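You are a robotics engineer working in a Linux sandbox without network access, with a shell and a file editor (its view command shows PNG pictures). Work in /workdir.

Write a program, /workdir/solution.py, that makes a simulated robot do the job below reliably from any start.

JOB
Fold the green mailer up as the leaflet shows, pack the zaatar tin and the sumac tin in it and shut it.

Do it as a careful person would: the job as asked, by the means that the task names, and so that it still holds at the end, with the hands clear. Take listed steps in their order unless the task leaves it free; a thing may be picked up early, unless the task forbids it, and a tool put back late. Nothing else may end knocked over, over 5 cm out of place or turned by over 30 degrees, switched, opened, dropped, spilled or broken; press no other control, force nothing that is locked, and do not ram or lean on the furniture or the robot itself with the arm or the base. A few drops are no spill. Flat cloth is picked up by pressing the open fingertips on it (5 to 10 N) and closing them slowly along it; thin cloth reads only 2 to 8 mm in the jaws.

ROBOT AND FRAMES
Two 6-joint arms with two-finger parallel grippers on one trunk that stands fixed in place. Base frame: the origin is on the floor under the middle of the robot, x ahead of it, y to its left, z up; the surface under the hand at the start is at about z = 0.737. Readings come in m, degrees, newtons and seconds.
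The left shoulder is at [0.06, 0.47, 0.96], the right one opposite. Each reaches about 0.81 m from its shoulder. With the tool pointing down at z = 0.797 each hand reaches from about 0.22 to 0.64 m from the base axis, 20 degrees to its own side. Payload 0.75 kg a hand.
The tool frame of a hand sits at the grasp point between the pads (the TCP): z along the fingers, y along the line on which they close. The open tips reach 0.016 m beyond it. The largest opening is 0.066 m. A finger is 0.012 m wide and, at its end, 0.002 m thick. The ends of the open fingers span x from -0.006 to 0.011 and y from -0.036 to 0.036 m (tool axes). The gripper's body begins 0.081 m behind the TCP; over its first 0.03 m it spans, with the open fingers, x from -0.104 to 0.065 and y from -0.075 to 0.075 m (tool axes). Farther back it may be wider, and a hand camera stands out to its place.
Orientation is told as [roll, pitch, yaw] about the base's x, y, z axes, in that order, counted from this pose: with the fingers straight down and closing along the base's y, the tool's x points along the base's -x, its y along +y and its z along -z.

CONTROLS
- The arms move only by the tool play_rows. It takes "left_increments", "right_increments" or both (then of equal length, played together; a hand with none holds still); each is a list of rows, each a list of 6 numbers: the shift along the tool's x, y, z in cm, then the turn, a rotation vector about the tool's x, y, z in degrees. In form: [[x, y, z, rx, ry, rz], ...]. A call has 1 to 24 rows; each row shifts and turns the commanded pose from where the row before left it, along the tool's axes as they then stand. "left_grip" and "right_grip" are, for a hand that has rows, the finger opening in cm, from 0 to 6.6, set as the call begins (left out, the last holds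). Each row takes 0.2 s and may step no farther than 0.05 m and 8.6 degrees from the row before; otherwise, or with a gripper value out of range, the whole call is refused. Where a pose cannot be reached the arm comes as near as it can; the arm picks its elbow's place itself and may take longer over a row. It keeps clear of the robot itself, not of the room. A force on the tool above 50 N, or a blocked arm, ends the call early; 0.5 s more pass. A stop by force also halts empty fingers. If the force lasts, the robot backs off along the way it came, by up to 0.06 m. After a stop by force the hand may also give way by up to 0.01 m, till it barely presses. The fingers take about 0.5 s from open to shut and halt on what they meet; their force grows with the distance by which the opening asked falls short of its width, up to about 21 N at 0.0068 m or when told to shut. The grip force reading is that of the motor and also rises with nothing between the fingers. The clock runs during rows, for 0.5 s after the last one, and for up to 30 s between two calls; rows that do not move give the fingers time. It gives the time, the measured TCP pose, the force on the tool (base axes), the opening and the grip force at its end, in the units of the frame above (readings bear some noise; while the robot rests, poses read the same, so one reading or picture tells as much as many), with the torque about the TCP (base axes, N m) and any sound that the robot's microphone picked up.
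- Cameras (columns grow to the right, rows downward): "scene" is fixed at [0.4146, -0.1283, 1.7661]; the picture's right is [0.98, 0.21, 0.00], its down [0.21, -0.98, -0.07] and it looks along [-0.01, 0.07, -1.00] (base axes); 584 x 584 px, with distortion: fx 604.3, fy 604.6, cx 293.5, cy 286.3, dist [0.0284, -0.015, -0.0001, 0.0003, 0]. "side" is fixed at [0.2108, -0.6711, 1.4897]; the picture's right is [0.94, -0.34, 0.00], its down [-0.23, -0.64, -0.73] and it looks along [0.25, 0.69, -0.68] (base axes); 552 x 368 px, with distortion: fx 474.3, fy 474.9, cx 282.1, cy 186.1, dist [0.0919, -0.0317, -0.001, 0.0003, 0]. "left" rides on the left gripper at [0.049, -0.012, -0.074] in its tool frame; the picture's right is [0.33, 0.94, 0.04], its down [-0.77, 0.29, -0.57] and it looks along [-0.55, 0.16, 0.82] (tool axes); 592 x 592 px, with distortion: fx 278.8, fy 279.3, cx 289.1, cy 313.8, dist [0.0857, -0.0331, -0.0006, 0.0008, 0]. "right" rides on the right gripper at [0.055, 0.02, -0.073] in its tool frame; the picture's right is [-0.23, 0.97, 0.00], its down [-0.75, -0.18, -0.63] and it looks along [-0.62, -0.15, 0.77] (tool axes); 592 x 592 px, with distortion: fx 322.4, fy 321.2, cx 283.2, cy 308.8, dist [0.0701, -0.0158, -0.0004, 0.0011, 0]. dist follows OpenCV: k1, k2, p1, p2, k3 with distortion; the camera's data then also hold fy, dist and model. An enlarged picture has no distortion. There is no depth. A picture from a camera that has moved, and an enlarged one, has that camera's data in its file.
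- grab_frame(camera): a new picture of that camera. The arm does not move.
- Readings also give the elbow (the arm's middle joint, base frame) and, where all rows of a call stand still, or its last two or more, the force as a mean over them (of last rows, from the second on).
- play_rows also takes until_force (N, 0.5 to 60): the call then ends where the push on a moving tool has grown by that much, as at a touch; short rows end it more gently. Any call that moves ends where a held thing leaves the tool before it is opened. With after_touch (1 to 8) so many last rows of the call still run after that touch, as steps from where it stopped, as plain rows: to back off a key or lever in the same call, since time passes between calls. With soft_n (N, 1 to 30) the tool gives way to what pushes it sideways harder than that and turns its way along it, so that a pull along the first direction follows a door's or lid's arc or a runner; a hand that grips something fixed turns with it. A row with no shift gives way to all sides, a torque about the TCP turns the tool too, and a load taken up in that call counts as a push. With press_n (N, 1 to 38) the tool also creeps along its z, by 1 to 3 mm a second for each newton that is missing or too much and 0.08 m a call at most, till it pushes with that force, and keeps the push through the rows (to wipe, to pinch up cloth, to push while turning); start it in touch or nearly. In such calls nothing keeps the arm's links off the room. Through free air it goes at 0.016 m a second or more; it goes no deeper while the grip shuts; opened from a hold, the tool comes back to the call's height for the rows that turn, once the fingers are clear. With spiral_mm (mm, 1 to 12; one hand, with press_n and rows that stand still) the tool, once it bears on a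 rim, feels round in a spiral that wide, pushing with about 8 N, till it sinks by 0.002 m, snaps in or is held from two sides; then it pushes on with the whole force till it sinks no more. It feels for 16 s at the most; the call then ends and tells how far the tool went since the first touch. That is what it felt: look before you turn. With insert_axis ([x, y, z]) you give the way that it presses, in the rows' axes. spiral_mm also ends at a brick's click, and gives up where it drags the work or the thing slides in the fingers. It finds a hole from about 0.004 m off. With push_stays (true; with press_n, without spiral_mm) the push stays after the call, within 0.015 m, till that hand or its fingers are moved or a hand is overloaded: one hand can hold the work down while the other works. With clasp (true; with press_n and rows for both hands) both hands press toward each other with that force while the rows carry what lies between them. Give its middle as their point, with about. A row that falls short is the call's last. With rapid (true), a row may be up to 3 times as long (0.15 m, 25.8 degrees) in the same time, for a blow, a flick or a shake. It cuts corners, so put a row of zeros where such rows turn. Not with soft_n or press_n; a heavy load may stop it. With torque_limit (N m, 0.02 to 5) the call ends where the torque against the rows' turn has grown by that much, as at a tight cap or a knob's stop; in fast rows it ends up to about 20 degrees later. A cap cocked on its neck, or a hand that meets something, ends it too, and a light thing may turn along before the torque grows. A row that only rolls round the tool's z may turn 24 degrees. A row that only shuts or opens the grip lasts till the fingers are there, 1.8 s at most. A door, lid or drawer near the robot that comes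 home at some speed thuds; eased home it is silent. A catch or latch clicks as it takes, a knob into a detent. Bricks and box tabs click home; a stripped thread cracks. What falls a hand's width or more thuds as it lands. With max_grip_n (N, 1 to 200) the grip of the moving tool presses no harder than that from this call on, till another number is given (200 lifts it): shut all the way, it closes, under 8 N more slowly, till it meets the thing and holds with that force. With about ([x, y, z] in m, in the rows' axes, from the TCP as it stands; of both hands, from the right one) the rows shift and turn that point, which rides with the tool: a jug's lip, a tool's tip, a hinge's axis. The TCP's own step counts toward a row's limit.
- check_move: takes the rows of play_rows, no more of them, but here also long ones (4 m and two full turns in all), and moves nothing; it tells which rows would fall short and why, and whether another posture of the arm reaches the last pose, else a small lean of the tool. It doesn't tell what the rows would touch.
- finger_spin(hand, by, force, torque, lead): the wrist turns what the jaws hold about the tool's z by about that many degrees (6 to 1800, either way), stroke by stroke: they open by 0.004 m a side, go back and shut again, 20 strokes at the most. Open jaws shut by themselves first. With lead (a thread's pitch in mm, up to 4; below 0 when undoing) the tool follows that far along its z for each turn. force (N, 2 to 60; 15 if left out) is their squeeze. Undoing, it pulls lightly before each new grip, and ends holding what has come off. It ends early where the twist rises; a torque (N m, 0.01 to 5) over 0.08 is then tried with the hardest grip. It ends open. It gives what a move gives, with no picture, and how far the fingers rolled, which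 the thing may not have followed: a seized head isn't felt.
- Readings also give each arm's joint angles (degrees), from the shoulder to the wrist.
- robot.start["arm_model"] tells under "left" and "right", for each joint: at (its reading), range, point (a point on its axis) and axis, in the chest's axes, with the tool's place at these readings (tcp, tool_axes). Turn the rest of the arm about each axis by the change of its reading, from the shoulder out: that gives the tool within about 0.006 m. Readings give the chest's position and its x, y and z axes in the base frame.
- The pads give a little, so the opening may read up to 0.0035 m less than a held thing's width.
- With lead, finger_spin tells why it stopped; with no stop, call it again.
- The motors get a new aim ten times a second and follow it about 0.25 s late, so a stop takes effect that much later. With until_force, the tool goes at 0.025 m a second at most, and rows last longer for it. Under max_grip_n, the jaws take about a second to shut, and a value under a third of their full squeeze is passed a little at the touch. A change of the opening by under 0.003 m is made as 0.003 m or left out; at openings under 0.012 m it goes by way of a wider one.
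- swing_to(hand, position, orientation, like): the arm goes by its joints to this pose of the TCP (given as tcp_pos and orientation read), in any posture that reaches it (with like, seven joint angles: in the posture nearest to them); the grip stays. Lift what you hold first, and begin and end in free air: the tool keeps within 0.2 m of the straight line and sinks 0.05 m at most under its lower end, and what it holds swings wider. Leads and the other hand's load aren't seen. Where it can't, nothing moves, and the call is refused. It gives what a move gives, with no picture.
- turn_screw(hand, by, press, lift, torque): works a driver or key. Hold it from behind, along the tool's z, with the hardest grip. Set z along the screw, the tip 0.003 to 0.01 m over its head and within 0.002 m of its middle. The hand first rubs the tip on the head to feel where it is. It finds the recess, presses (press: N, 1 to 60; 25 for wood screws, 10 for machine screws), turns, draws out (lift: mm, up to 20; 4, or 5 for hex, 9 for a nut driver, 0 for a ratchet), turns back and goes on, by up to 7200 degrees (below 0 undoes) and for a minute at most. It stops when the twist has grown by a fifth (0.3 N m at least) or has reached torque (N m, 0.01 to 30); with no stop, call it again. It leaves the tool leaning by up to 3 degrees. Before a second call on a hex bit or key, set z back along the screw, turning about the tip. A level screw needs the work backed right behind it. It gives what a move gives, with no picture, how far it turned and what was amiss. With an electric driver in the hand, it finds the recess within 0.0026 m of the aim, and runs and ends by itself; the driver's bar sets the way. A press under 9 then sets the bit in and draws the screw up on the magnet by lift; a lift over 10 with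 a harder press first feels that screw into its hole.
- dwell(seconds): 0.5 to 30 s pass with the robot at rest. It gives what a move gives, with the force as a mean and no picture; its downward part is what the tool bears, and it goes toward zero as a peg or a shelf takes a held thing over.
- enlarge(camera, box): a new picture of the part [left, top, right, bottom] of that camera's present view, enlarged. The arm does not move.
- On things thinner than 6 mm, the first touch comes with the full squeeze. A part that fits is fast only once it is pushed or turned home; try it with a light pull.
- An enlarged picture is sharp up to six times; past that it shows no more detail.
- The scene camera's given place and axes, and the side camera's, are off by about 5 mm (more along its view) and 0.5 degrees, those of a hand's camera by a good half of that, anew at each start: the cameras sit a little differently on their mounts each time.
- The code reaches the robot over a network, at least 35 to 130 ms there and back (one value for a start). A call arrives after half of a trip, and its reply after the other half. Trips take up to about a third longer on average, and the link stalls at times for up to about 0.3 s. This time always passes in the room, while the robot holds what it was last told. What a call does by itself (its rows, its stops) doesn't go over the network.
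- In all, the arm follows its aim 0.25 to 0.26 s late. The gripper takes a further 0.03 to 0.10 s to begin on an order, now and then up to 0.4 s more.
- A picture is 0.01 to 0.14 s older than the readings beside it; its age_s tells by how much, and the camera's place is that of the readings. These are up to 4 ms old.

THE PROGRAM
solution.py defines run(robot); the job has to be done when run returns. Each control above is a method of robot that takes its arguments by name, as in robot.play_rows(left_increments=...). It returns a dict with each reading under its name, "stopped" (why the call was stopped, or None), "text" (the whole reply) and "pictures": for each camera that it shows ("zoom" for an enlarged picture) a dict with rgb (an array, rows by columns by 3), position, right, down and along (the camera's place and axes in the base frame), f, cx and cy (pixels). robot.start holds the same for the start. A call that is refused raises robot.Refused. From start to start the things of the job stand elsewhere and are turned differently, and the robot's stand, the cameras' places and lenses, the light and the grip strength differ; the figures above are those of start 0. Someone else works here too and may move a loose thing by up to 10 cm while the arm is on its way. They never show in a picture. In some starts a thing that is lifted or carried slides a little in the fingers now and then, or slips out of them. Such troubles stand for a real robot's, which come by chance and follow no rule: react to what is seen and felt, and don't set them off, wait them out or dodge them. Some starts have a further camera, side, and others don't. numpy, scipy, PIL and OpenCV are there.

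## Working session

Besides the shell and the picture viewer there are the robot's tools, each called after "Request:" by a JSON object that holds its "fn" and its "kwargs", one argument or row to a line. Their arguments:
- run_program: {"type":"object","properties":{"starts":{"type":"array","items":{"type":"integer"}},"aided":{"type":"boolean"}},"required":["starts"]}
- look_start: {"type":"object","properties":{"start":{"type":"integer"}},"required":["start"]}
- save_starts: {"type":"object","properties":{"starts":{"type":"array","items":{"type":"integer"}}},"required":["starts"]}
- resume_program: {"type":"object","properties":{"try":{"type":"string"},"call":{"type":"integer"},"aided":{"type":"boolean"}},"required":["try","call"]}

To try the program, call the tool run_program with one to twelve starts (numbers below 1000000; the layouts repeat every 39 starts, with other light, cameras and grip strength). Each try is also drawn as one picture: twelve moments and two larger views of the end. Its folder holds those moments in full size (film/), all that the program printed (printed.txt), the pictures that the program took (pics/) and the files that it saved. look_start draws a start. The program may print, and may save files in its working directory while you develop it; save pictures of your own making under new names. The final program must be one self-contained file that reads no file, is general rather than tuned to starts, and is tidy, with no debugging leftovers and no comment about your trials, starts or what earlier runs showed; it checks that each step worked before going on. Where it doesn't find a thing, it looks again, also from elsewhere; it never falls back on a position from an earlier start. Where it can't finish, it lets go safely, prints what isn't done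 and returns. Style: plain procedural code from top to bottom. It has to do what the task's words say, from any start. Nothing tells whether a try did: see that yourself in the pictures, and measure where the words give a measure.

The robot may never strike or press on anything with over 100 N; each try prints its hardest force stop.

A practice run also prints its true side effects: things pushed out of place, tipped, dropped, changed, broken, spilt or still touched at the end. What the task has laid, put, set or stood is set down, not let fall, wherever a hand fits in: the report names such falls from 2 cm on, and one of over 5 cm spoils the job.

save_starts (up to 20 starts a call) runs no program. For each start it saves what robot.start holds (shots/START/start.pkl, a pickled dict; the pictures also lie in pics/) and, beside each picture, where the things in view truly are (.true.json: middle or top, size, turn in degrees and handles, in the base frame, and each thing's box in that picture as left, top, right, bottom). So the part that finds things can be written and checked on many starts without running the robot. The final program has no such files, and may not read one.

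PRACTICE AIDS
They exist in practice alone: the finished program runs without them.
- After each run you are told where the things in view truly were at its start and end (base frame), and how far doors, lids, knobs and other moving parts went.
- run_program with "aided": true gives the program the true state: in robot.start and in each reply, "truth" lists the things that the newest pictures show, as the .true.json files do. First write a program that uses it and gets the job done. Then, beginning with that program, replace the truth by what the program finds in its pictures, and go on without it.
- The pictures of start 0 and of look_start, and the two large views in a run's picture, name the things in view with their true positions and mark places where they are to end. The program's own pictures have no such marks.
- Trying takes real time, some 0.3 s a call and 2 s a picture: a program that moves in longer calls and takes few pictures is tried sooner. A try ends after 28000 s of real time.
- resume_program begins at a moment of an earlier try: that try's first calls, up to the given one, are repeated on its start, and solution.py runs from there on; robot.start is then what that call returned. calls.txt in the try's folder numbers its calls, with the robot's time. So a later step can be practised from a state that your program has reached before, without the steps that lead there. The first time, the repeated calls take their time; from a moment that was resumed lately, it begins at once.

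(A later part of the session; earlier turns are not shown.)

View /workdir/tmp/m.png

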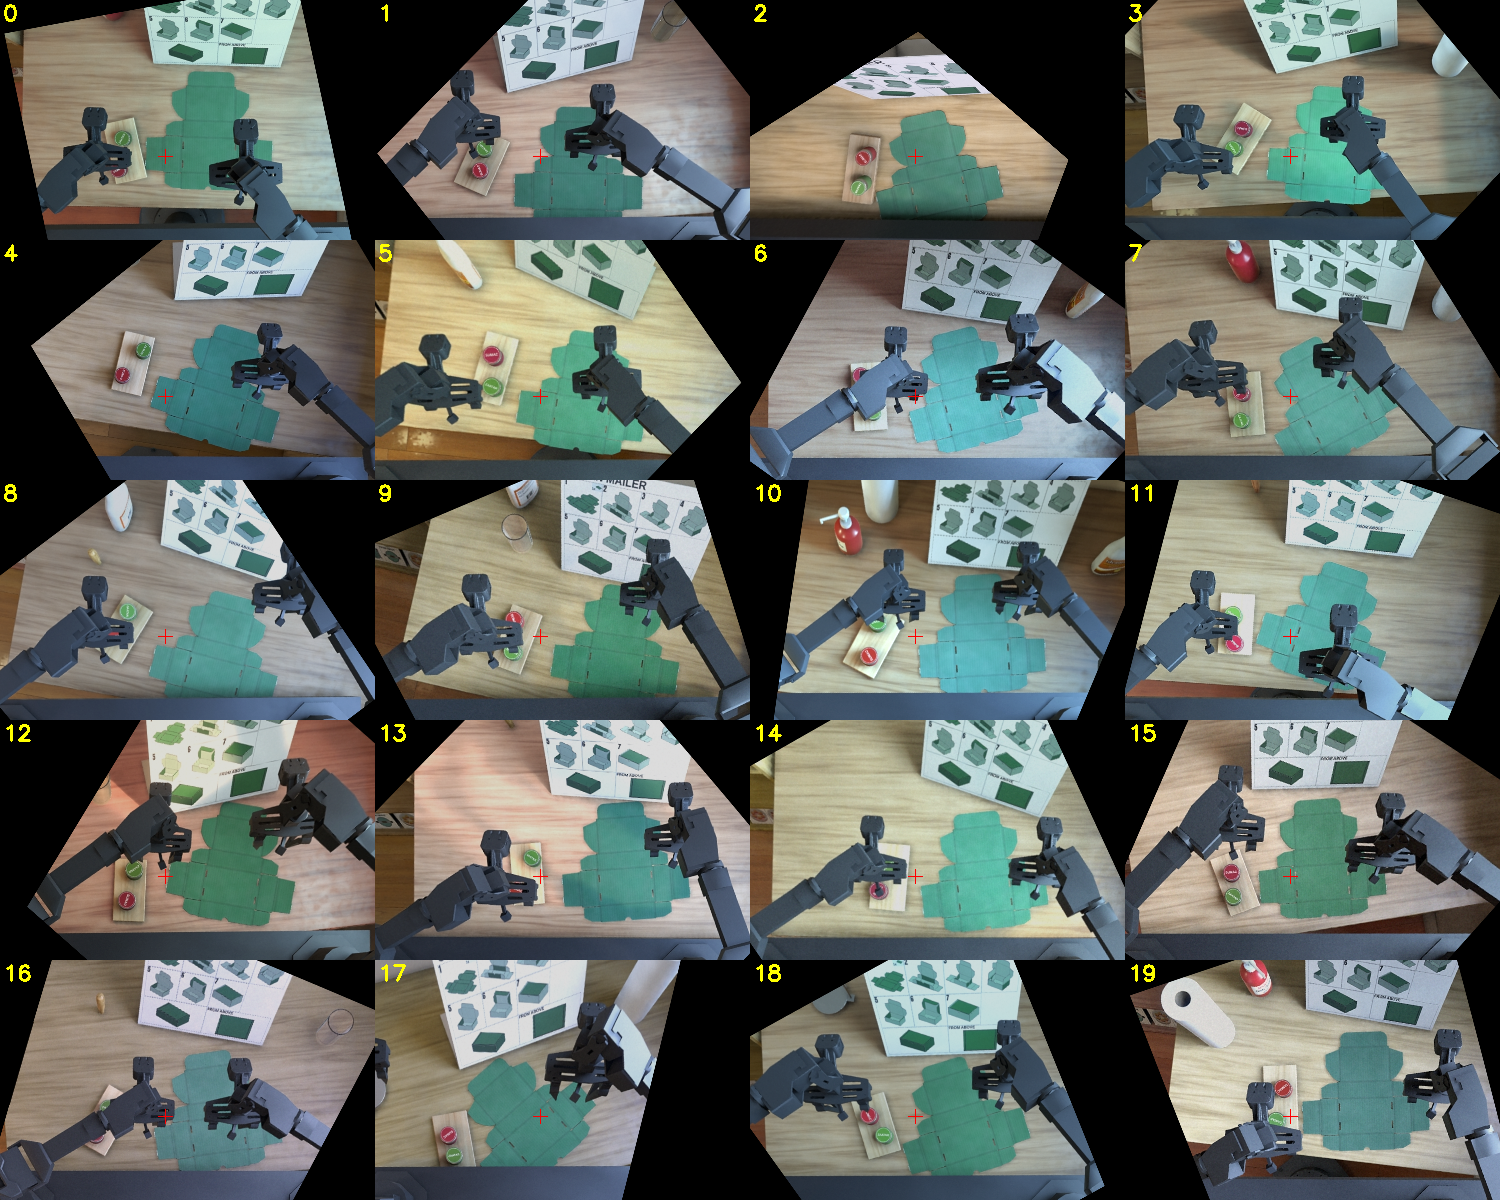

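View /workdir/tmp/m2.png

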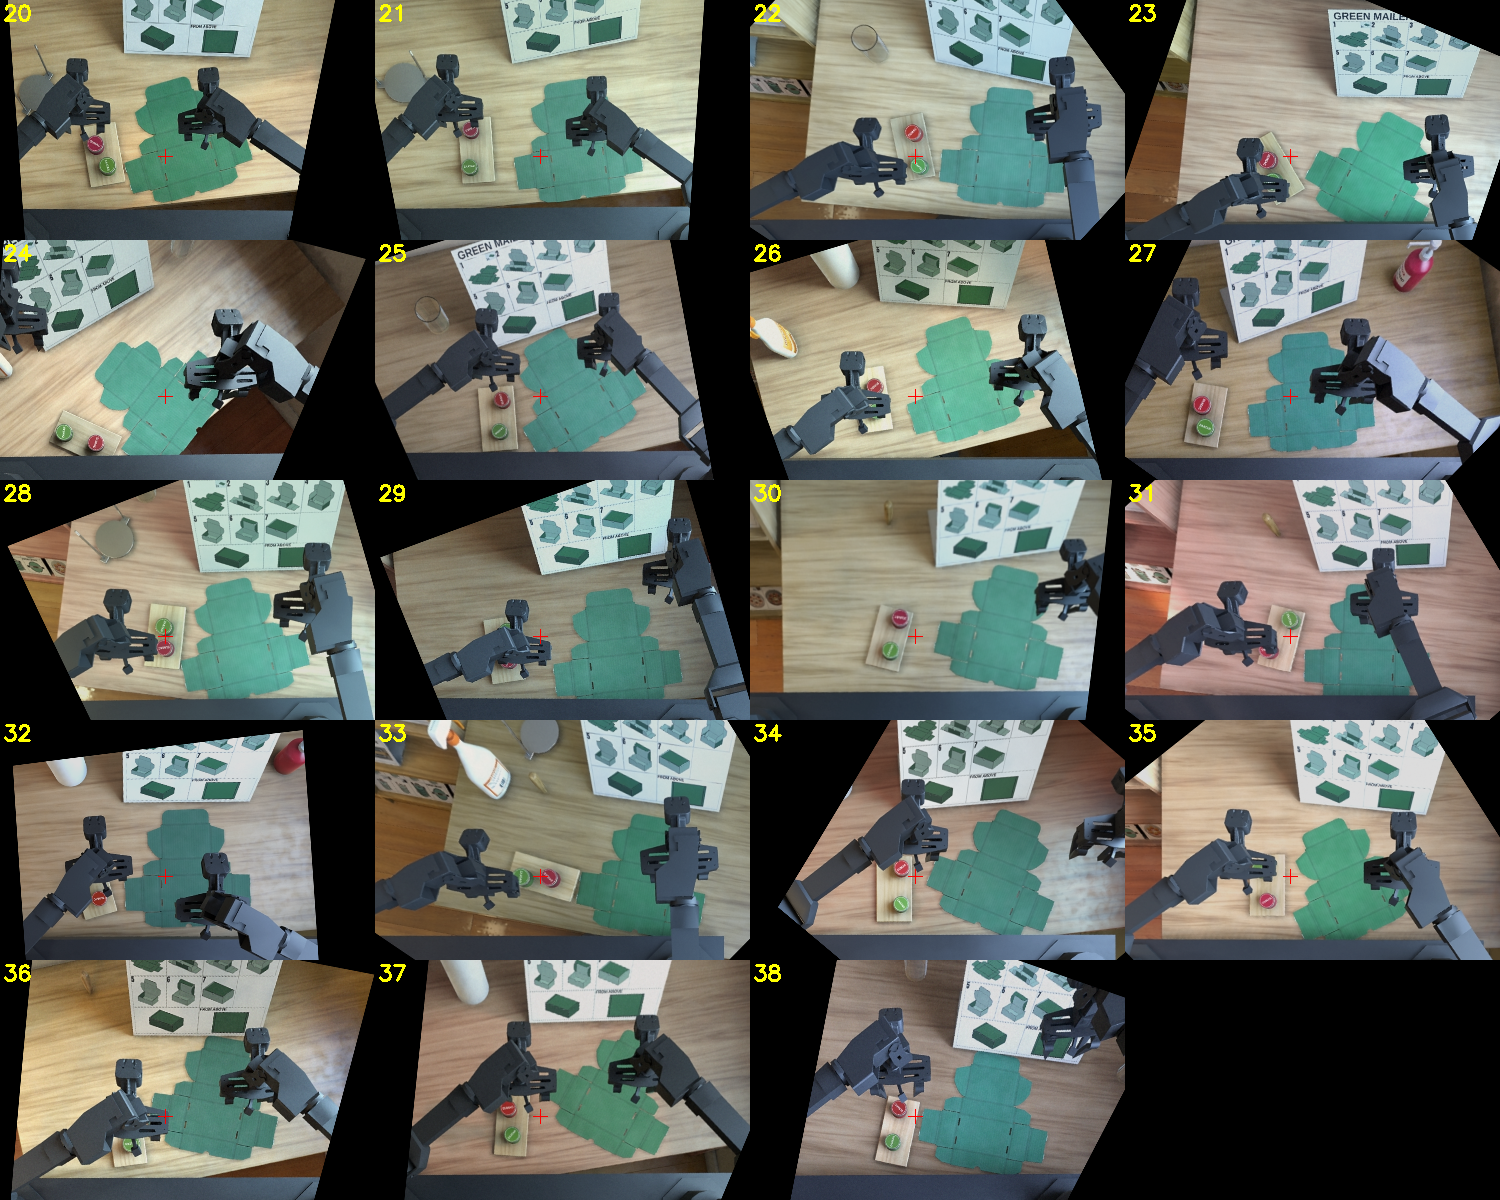

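```bash
cd /workdir && wc -l src/*.py && cat src/a_arm.py src/b_box.py
```

```text
  288 src/a_arm.py
   53 src/b_box.py
  186 src/c_eye.py
   60 src/d_job.py
   60 src/dev.py
   57 src/dry.py
  222 src/e_fold.py
   27 src/fake.py
   14 src/x.py
  967 total
"""Folds the green mailer, packs the two tins in it and shuts it.

Lengths are in mm, angles in degrees, forces in N. A hand is named by its side: +1 left, -1 right.
A hand's pose has the tool's axes and lies between the fingertips. Poses of the work are given in
the mailer's frame: origin in the middle of its bottom, x toward the lid, y to the left, z up.
"""
import re

import cv2
import numpy as np
from scipy.ndimage import map_coordinates
from scipy.optimize import least_squares
from scipy.spatial.transform import Rotation

S = {}  # all that is known of the robot and the work


class Failed(Exception):
    """A step could not be done."""


# ---------------------------------------------------------------- geometry

def cos(angle):
    return np.cos(np.radians(angle))


def sin(angle):
    return np.sin(np.radians(angle))


def rot(axes, angles):
    return Rotation.from_euler(axes, angles, degrees=True).as_matrix()


def pose(point=(0, 0, 0), axes=np.eye(3)):
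    T = np.eye(4)
    T[:3, :3], T[:3, 3] = axes, point
    return T


def twist(x):
    """The pose made of a shift x[:3] and a rotation vector x[3:]."""
    return pose(x[:3], Rotation.from_rotvec(x[3:6], degrees=True).as_matrix())


def difference(A, B):
    """The twist that leads from A to B, in the axes of A."""
    D = np.linalg.inv(A) @ B
    return np.r_[D[:3, 3], Rotation.from_matrix(D[:3, :3]).as_rotvec(degrees=True)]


def apply(T, points):
    return np.asarray(points) @ T[:3, :3].T + T[:3, 3]


def shifted(T, x=0, y=0, z=0):
    return pose((x, y, z)) @ T


def mirrored(T, side):
    """A pose laid out for the left side, taken to the given side."""
    M = np.diag([1.0, side, 1, 1])
    return M @ T @ M


def heading(T):
    return np.degrees(np.arctan2(T[1, 0], T[0, 0]))


# ---------------------------------------------------------------- the arms

HAND = {1: "left", -1: "right"}
DOWN = np.diag([-1.0, 1, -1])
TIP = pose((2.5, 0, 16))
UPPER_ARM, FOREARM, WRIST = np.array([59.55, 0, 300]), 300, 199.7
JOINT_LOW = np.array([-174, -103, 3, -174, 8, -174])
JOINT_HIGH = np.array([174, 69.5, 177, 174, 125, 174])
STIFFNESS = np.array([1.5, 5.9, 5.5, 0.3, 1.7, 0.25])  # N m per degree
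FRICTION = np.array([0.14, 0.18, 0.42, 0.1, 0.2, 0.11])  # degrees by which a joint trails


def shoulder(side):
    return np.array([60.0, 470 * side, 960])


def forward(side, q):
    """The hand's pose (base frame) at the joint angles q."""
    waist = rot("z", q[0])
    forearm = waist @ rot("y", q[1] + q[2] - 90)
    R = forearm @ rot("XYX", q[3:]) @ rot("y", 90)
    elbow = shoulder(side) + waist @ rot("y", q[1]) @ UPPER_ARM
    return pose(elbow + forearm[:, 0] * FOREARM + R[:, 2] * WRIST, R) @ TIP


def inverse(side, T):
    """The joint angles for a pose of the hand (base frame)."""
    w = apply(T @ np.linalg.inv(TIP), (0, 0, -WRIST)) - shoulder(side)
    out, far, upper = np.hypot(w[0], w[1]), np.linalg.norm(w), np.linalg.norm(UPPER_ARM)
    rise = np.arctan2(w[2], out) + np.arccos(np.clip((upper**2 + far**2 - FOREARM**2) / (2 * upper * far), -1, 1))
    waist = np.degrees(np.arctan2(w[1], w[0]))
    lift = 90 - np.degrees(rise + np.arctan2(UPPER_ARM[0], UPPER_ARM[2]))
    dip = np.degrees(np.arctan2(upper * np.sin(rise) - w[2], out - upper * np.cos(rise)))
    wrist = Rotation.from_matrix(rot("ZY", [waist, dip]).T @ T[:3, :3] @ rot("y", -90))
    return np.r_[waist, lift, dip + 90 - lift, wrist.as_euler("XYX", degrees=True)]


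def in_reach(side, T):
    q = inverse(side, T)
    return np.abs(forward(side, q) - T).max() < 0.1 and (q > JOINT_LOW).all() and (q < JOINT_HIGH).all()


def between(side, A, B, part):
    """A pose on the straight way from A to B (base frame), on which the wrist never winds past its ends."""
    q = (1 - part) * inverse(side, A) + part * inverse(side, B)
    return pose((1 - part) * A[:3, 3] + part * B[:3, 3], forward(side, q)[:3, :3])


def lead(side, q, moving, force):
    """By how much the soft joints must be led to stand at q and push with that force at the tips."""
    waist = rot("z", q[0])
    forearm = waist @ rot("YX", [q[1] + q[2] - 90, q[3]])
    along = (forearm @ rot("y", q[4]))[:, 0]
    elbow = shoulder(side) + waist @ rot("y", q[1]) @ UPPER_ARM
    wrist = elbow + forearm[:, 0] * FOREARM
    axes = np.array([waist[:, 2], waist[:, 1], waist[:, 1], forearm[:, 0], forearm[:, 1], along])
    pivots = np.array([shoulder(side), shoulder(side), elbow, wrist, wrist, wrist])

    def torques(point, push):
        return (np.cross(point - pivots, push) * axes).sum(1) / 1000

    weight = (torques(0.3 * shoulder(side) + 0.7 * elbow, (0, 0, 7.85)) * [0, 1, 0, 0, 0, 0]
              + torques((elbow + wrist) / 2, (0, 0, 7.35)) + torques(wrist + along * 100, (0, 0, 7.35)))
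    sag = weight * [0, 0.15, 0.25, 0, 0, 0] + [0, 0, 0, 0, 0.2, 0]
    drag = moving * (FRICTION + abs(weight) * [0, 0.085, 0, 0, 0, 0])
    return sag + drag + torques(forward(side, q)[:3, 3], force) / STIFFNESS


def read_pose(side):
    reply, name = S["reply"], HAND[side]
    return pose(np.array(reply[name + "_tcp_pos"]) * 1000, rot("xyz", reply[name + "_orientation"]) @ DOWN) @ TIP


def joints(side):
    """The true joint angles: the readings with their calibrated offsets."""
    return inverse(side, read_pose(side)) + S["offsets"][side]


def here(side):
    """Where the hand is, in the mailer's frame."""
    return np.linalg.inv(S["box"]) @ forward(side, joints(side))


def aimed(side):
    """Where the hand was last sent, in the mailer's frame."""
    return np.linalg.inv(S["box"]) @ S["aim"][side]


def opening(side):
    return S["reply"][HAND[side] + "_grip_width"] * 1000


def swing(side, T):
    """Takes the arm by its joints to a pose (base frame), which also makes its command known."""
    tcp = T @ np.linalg.inv(TIP)
    angles = Rotation.from_matrix(T[:3, :3] @ DOWN).as_euler("xyz", degrees=True)
    S["reply"] = S["robot"].swing_to(hand=HAND[side], position=(tcp[:3, 3] / 1000).tolist(), orientation=angles.tolist())
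    S["command"][side] = S["aim"][side] = T
    S["force"][side] = np.zeros(3)


def play(commands, grip, **options):
    """Sends lists of commanded poses (base frame) as rows, after checking that none falls short."""
    while any(commands.values()):
        rows = {}
        for side, poses in commands.items():
            chain = np.array([S["command"][side]] + poses[:24]) @ np.linalg.inv(TIP)
            rows[HAND[side] + "_increments"] = [(difference(A, B) * [0.1, 0.1, 0.1, 1, 1, 1]).tolist()
                                                for A, B in zip(chain, chain[1:])]
        verdict = S["robot"].check_move(**rows)["text"]
        if "short" in verdict:
            raise Failed(verdict)
        grips = {HAND[side] + "_grip": float(width) / 10 for side, width in grip.items()}
        S["reply"] = S["robot"].play_rows(**rows, **grips, **options)
        stopped = S["reply"]["stopped"]
        if not stopped:
            S["command"].update({side: poses[:24][-1] for side, poses in commands.items()})
            commands = {side: poses[24:] for side, poses in commands.items()}
            continue
        standing, S["command"] = S["command"], {side: read_pose(side) for side in HAND}
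        show('STOP', HAND)  # DEV
        if "left the tool" not in stopped:
            for side in HAND:
                S["aim"][side], S["force"][side] = forward(side, joints(side)), np.zeros(3)
            raise Failed(stopped)
        # Card that springs away from between the fingers also ends a call: take it up where it ended.
        done = int(re.search(r"\d+", stopped).group()) - 1
        count = max(map(len, commands.values()))
        commands = {side: commands.get(side, [standing[side]] * count)[done:] for side in HAND}


def move(paths, step=25, grip=None, force=None, rest=1, **options):
    """Moves the hands through poses {side: pose or list}, at most step mm a row.

    force {side: vector or list} is what the tips are to push with at those poses.
    """
    paths = {side: S["box"] @ np.reshape(path, (-1, 4, 4)) for side, path in paths.items()}
    count = max(map(len, paths.values()))
    pushes = {side: np.broadcast_to((force or {}).get(side, 0.0), (count, 3)) @ S["box"][:3, :3].T for side in paths}
    before = {side: joints(side) for side in paths}
    commands = {side: [] for side in paths}
    aim, push = dict(S["aim"]), dict(S["force"])
    for i in range(count):
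        ways = {side: difference(aim[side], paths[side][i]) for side in paths}
        rows = max(max(np.linalg.norm(way[:3]) / step, np.linalg.norm(way[3:]) / min(6, step),
                       np.linalg.norm(pushes[side][i] - push[side]) / 8) for side, way in ways.items())
        rows = max(1, int(np.ceil(rows)))
        for side in paths:
            for part in np.arange(1, rows + 1) / rows:
                T = between(side, aim[side], paths[side][i], part)
                if not in_reach(side, T):
                    raise Failed(f"the {HAND[side]} arm does not reach")
                q = inverse(side, T)
                change, before[side] = q - before[side], q
                S["moving"][side] = np.where(abs(change) > 0.03, np.sign(change), S["moving"][side])
                ahead = lead(side, q, S["moving"][side], push[side] + (pushes[side][i] - push[side]) * part)
                commands[side].append(forward(side, q + ahead - S["offsets"][side]))
            aim[side], push[side] = paths[side][i], pushes[side][i]
    chain = {side: [S["command"][side]] for side in paths}
    for targets in zip(*commands.values()):
        ways = [difference(chain[side][-1], T) for side, T in zip(paths, targets)]
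        rows = 1 + int(max(max(np.linalg.norm(way[:3]) / 48, np.linalg.norm(way[3:]) / 8.4) for way in ways))
        for side, way in zip(paths, ways):
            chain[side] += [chain[side][-1] @ twist(way * (j + 1) / rows) for j in range(rows)]
    play({side: poses[1:] + poses[-1:] * rest for side, poses in chain.items()}, grip or {}, **options)
    S["aim"], S["force"] = aim, push


def tool(point, lean=0, toward=0, spin=0):
    """Tips at point, the hand leaning toward that azimuth; at spin 0 the fingers close along y."""
    return pose(point, rot("ZYZ", [toward, lean, spin - toward]) @ DOWN)


def touch_down(poses, newtons):
    """Sets the fingertips {side: pose} down on what lies there. Gives the poses in which they bear.

    The joints give by about a millimetre for each newton, so the push also finds a surface that lies lower.
    """
    move(poses, force={side: (0, 0, newtons / 2) for side in poses}, rest=0)
    move({side: [T] * 5 for side, T in poses.items()},
         force={side: [(0, 0, z * newtons) for z in (0.2, -0.1, -0.4, -0.7, -1)] for side in poses})
    found = {side: pose(here(side)[:3, 3], T[:3, :3]) for side, T in poses.items()}
    move(found, force={side: (0, 0, -newtons) for side in poses}, rest=0)
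    return found


def begin(robot):
    S.update(robot=robot, reply=robot.start, box=pose(), angles={}, cameras={})
    for key in ("offsets", "mount", "moving"):
        S[key] = {side: np.zeros(6) for side in HAND}
    S["force"] = {side: np.zeros(3) for side in HAND}
    S["command"] = {side: read_pose(side) for side in HAND}
    S["aim"] = dict(S["command"])


def slide(paths, newtons):
    """Draws what lies under the pressing fingertips along these paths."""
    ways = {side: path[-1][:3, 3] - path[0][:3, 3] for side, path in paths.items()}
    move(paths, 10, force={side: (0.6 * way / (np.linalg.norm(way) + 2) - (0, 0, 1)) * newtons for side, way in ways.items()})


def lift_off(sides, height):
    """Takes the push away, then lifts the hands."""
    move({side: [here(side), shifted(here(side), z=8), shifted(aimed(side), z=height)] for side in sides}, rest=0)


def work(side, path, step=25, grip=None, force=(0, 0, 0), **options):
    """Moves one hand through poses that are laid out for the left side."""
    move({side: mirrored(np.array(path), side)}, step, None if grip is None else {side: grip},
         {side: np.array(force) * (1, side, 1)}, **options)


def hold_down(side, T, newtons=25, grip=40, height=70):
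    """One hand comes down on the card at a pose laid out for the left side and stays pressing."""
    work(side, [shifted(T, z=height), shifted(T, z=15)], 35, grip, rest=0)
    touch_down({side: mirrored(T, side)}, newtons)


# ---------------------------------------------------------------- the mailer

def symmetric(half):
    return half + [(x, -y) for x, y in half[::-1]]


CARD = 3.0
EAR = [(0, 3.5), (51, 3.5), (55, 7), (55, 37.5), (30.5, 51), (0, 53.5)]
WING = [(0, 2), (11.8, 5), (20.8, 12), (30.3, 23), (38.1, 36), (46.1, 52.5), (46.1, 92), (0, 108.5)]

# Each panel: its parent, its crease's place and heading in the parent's frame, and its outline in
# its own frame, in which x runs away from the crease and z points into the finished box.
PANELS = {
    "bottom": (None, (0, 0), 0, symmetric([(59, 93.2), (-59, 93.2)])),
    "front": ("bottom", (-59, 0), 180, symmetric([(44.4, 2.8), (47.2, 7.8), (55, 11), (55, 90), (0, 90)])),
    "back": ("bottom", (59, 0), 0, symmetric([(55, 90), (0, 90)])),
    "lid": ("back", (55, 0), 0, symmetric([(115, 82.3), (0, 82.3)])),
    "tuck": ("lid", (115, 0), 0,
             symmetric([(49.3, 55.6), (47.6, 64), (42.9, 71.2), (35.7, 75.9), (27.3, 77.6), (0, 77.6)])),
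}
for g in HAND:
    PANELS["outer", g] = ("bottom", (0, 93.2 * g), 90 * g, symmetric([(55.1, 60.5), (0, 60.5)]))
    PANELS["top", g] = (("outer", g), (55.1, 0), 0, symmetric([(6.9, 56.2), (0, 56.5)]))
    PANELS["inner", g] = (("top", g), (6.9, 0), 0, symmetric([(53.1, 53.5), (0, 56.2)]))
    PANELS["front ear", g] = ("front", (0, -90 * g), -90 * g, [(x, y * g) for x, y in EAR][::g])
    PANELS["back ear", g] = ("back", (0, 90 * g), 90 * g, [(x, -y * g) for x, y in EAR][::-g])
    PANELS["wing", g] = ("lid", (0, 82.2 * g), 90 * g, [(x, -y * g) for x, y in WING][::-g])
SIDE_WALL = [("outer", 1), ("top", 1), ("inner", 1)]


def crease(name, angles):
    """The frame of a panel as it would lie unfolded, in the mailer's frame."""
    parent, place, turn, _ = PANELS[name]
    T = pose((*place, 0), rot("z", turn))
    return panel(parent, angles) @ T if parent else T


def panel(name, angles):
    return crease(name, angles) @ pose(axes=rot("y", -angles.get(name, 0)))


def pad(hinge, angle, point, rise, slant, gap, flip=1, turn=0):
    """The hand with the end of its outer pad at a point of a panel that stands at angle about hinge.

    The hand itself stands at the angle rise about the hinge, slants along it and is turned about the
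    upright. The fingers are gap apart; flip is the direction along the hinge in which the camera sits.
    """
    z = -np.array([cos(rise) * cos(slant), sin(slant), sin(rise) * cos(slant)])
    y = -flip * np.array([-sin(rise), 0, cos(rise)])
    axes = rot("z", turn) @ np.c_[np.cross(y, z), y, z]
    return hinge @ pose(rot("y", -angle) @ point, axes) @ pose((0, -flip * gap / 2, 0))
```

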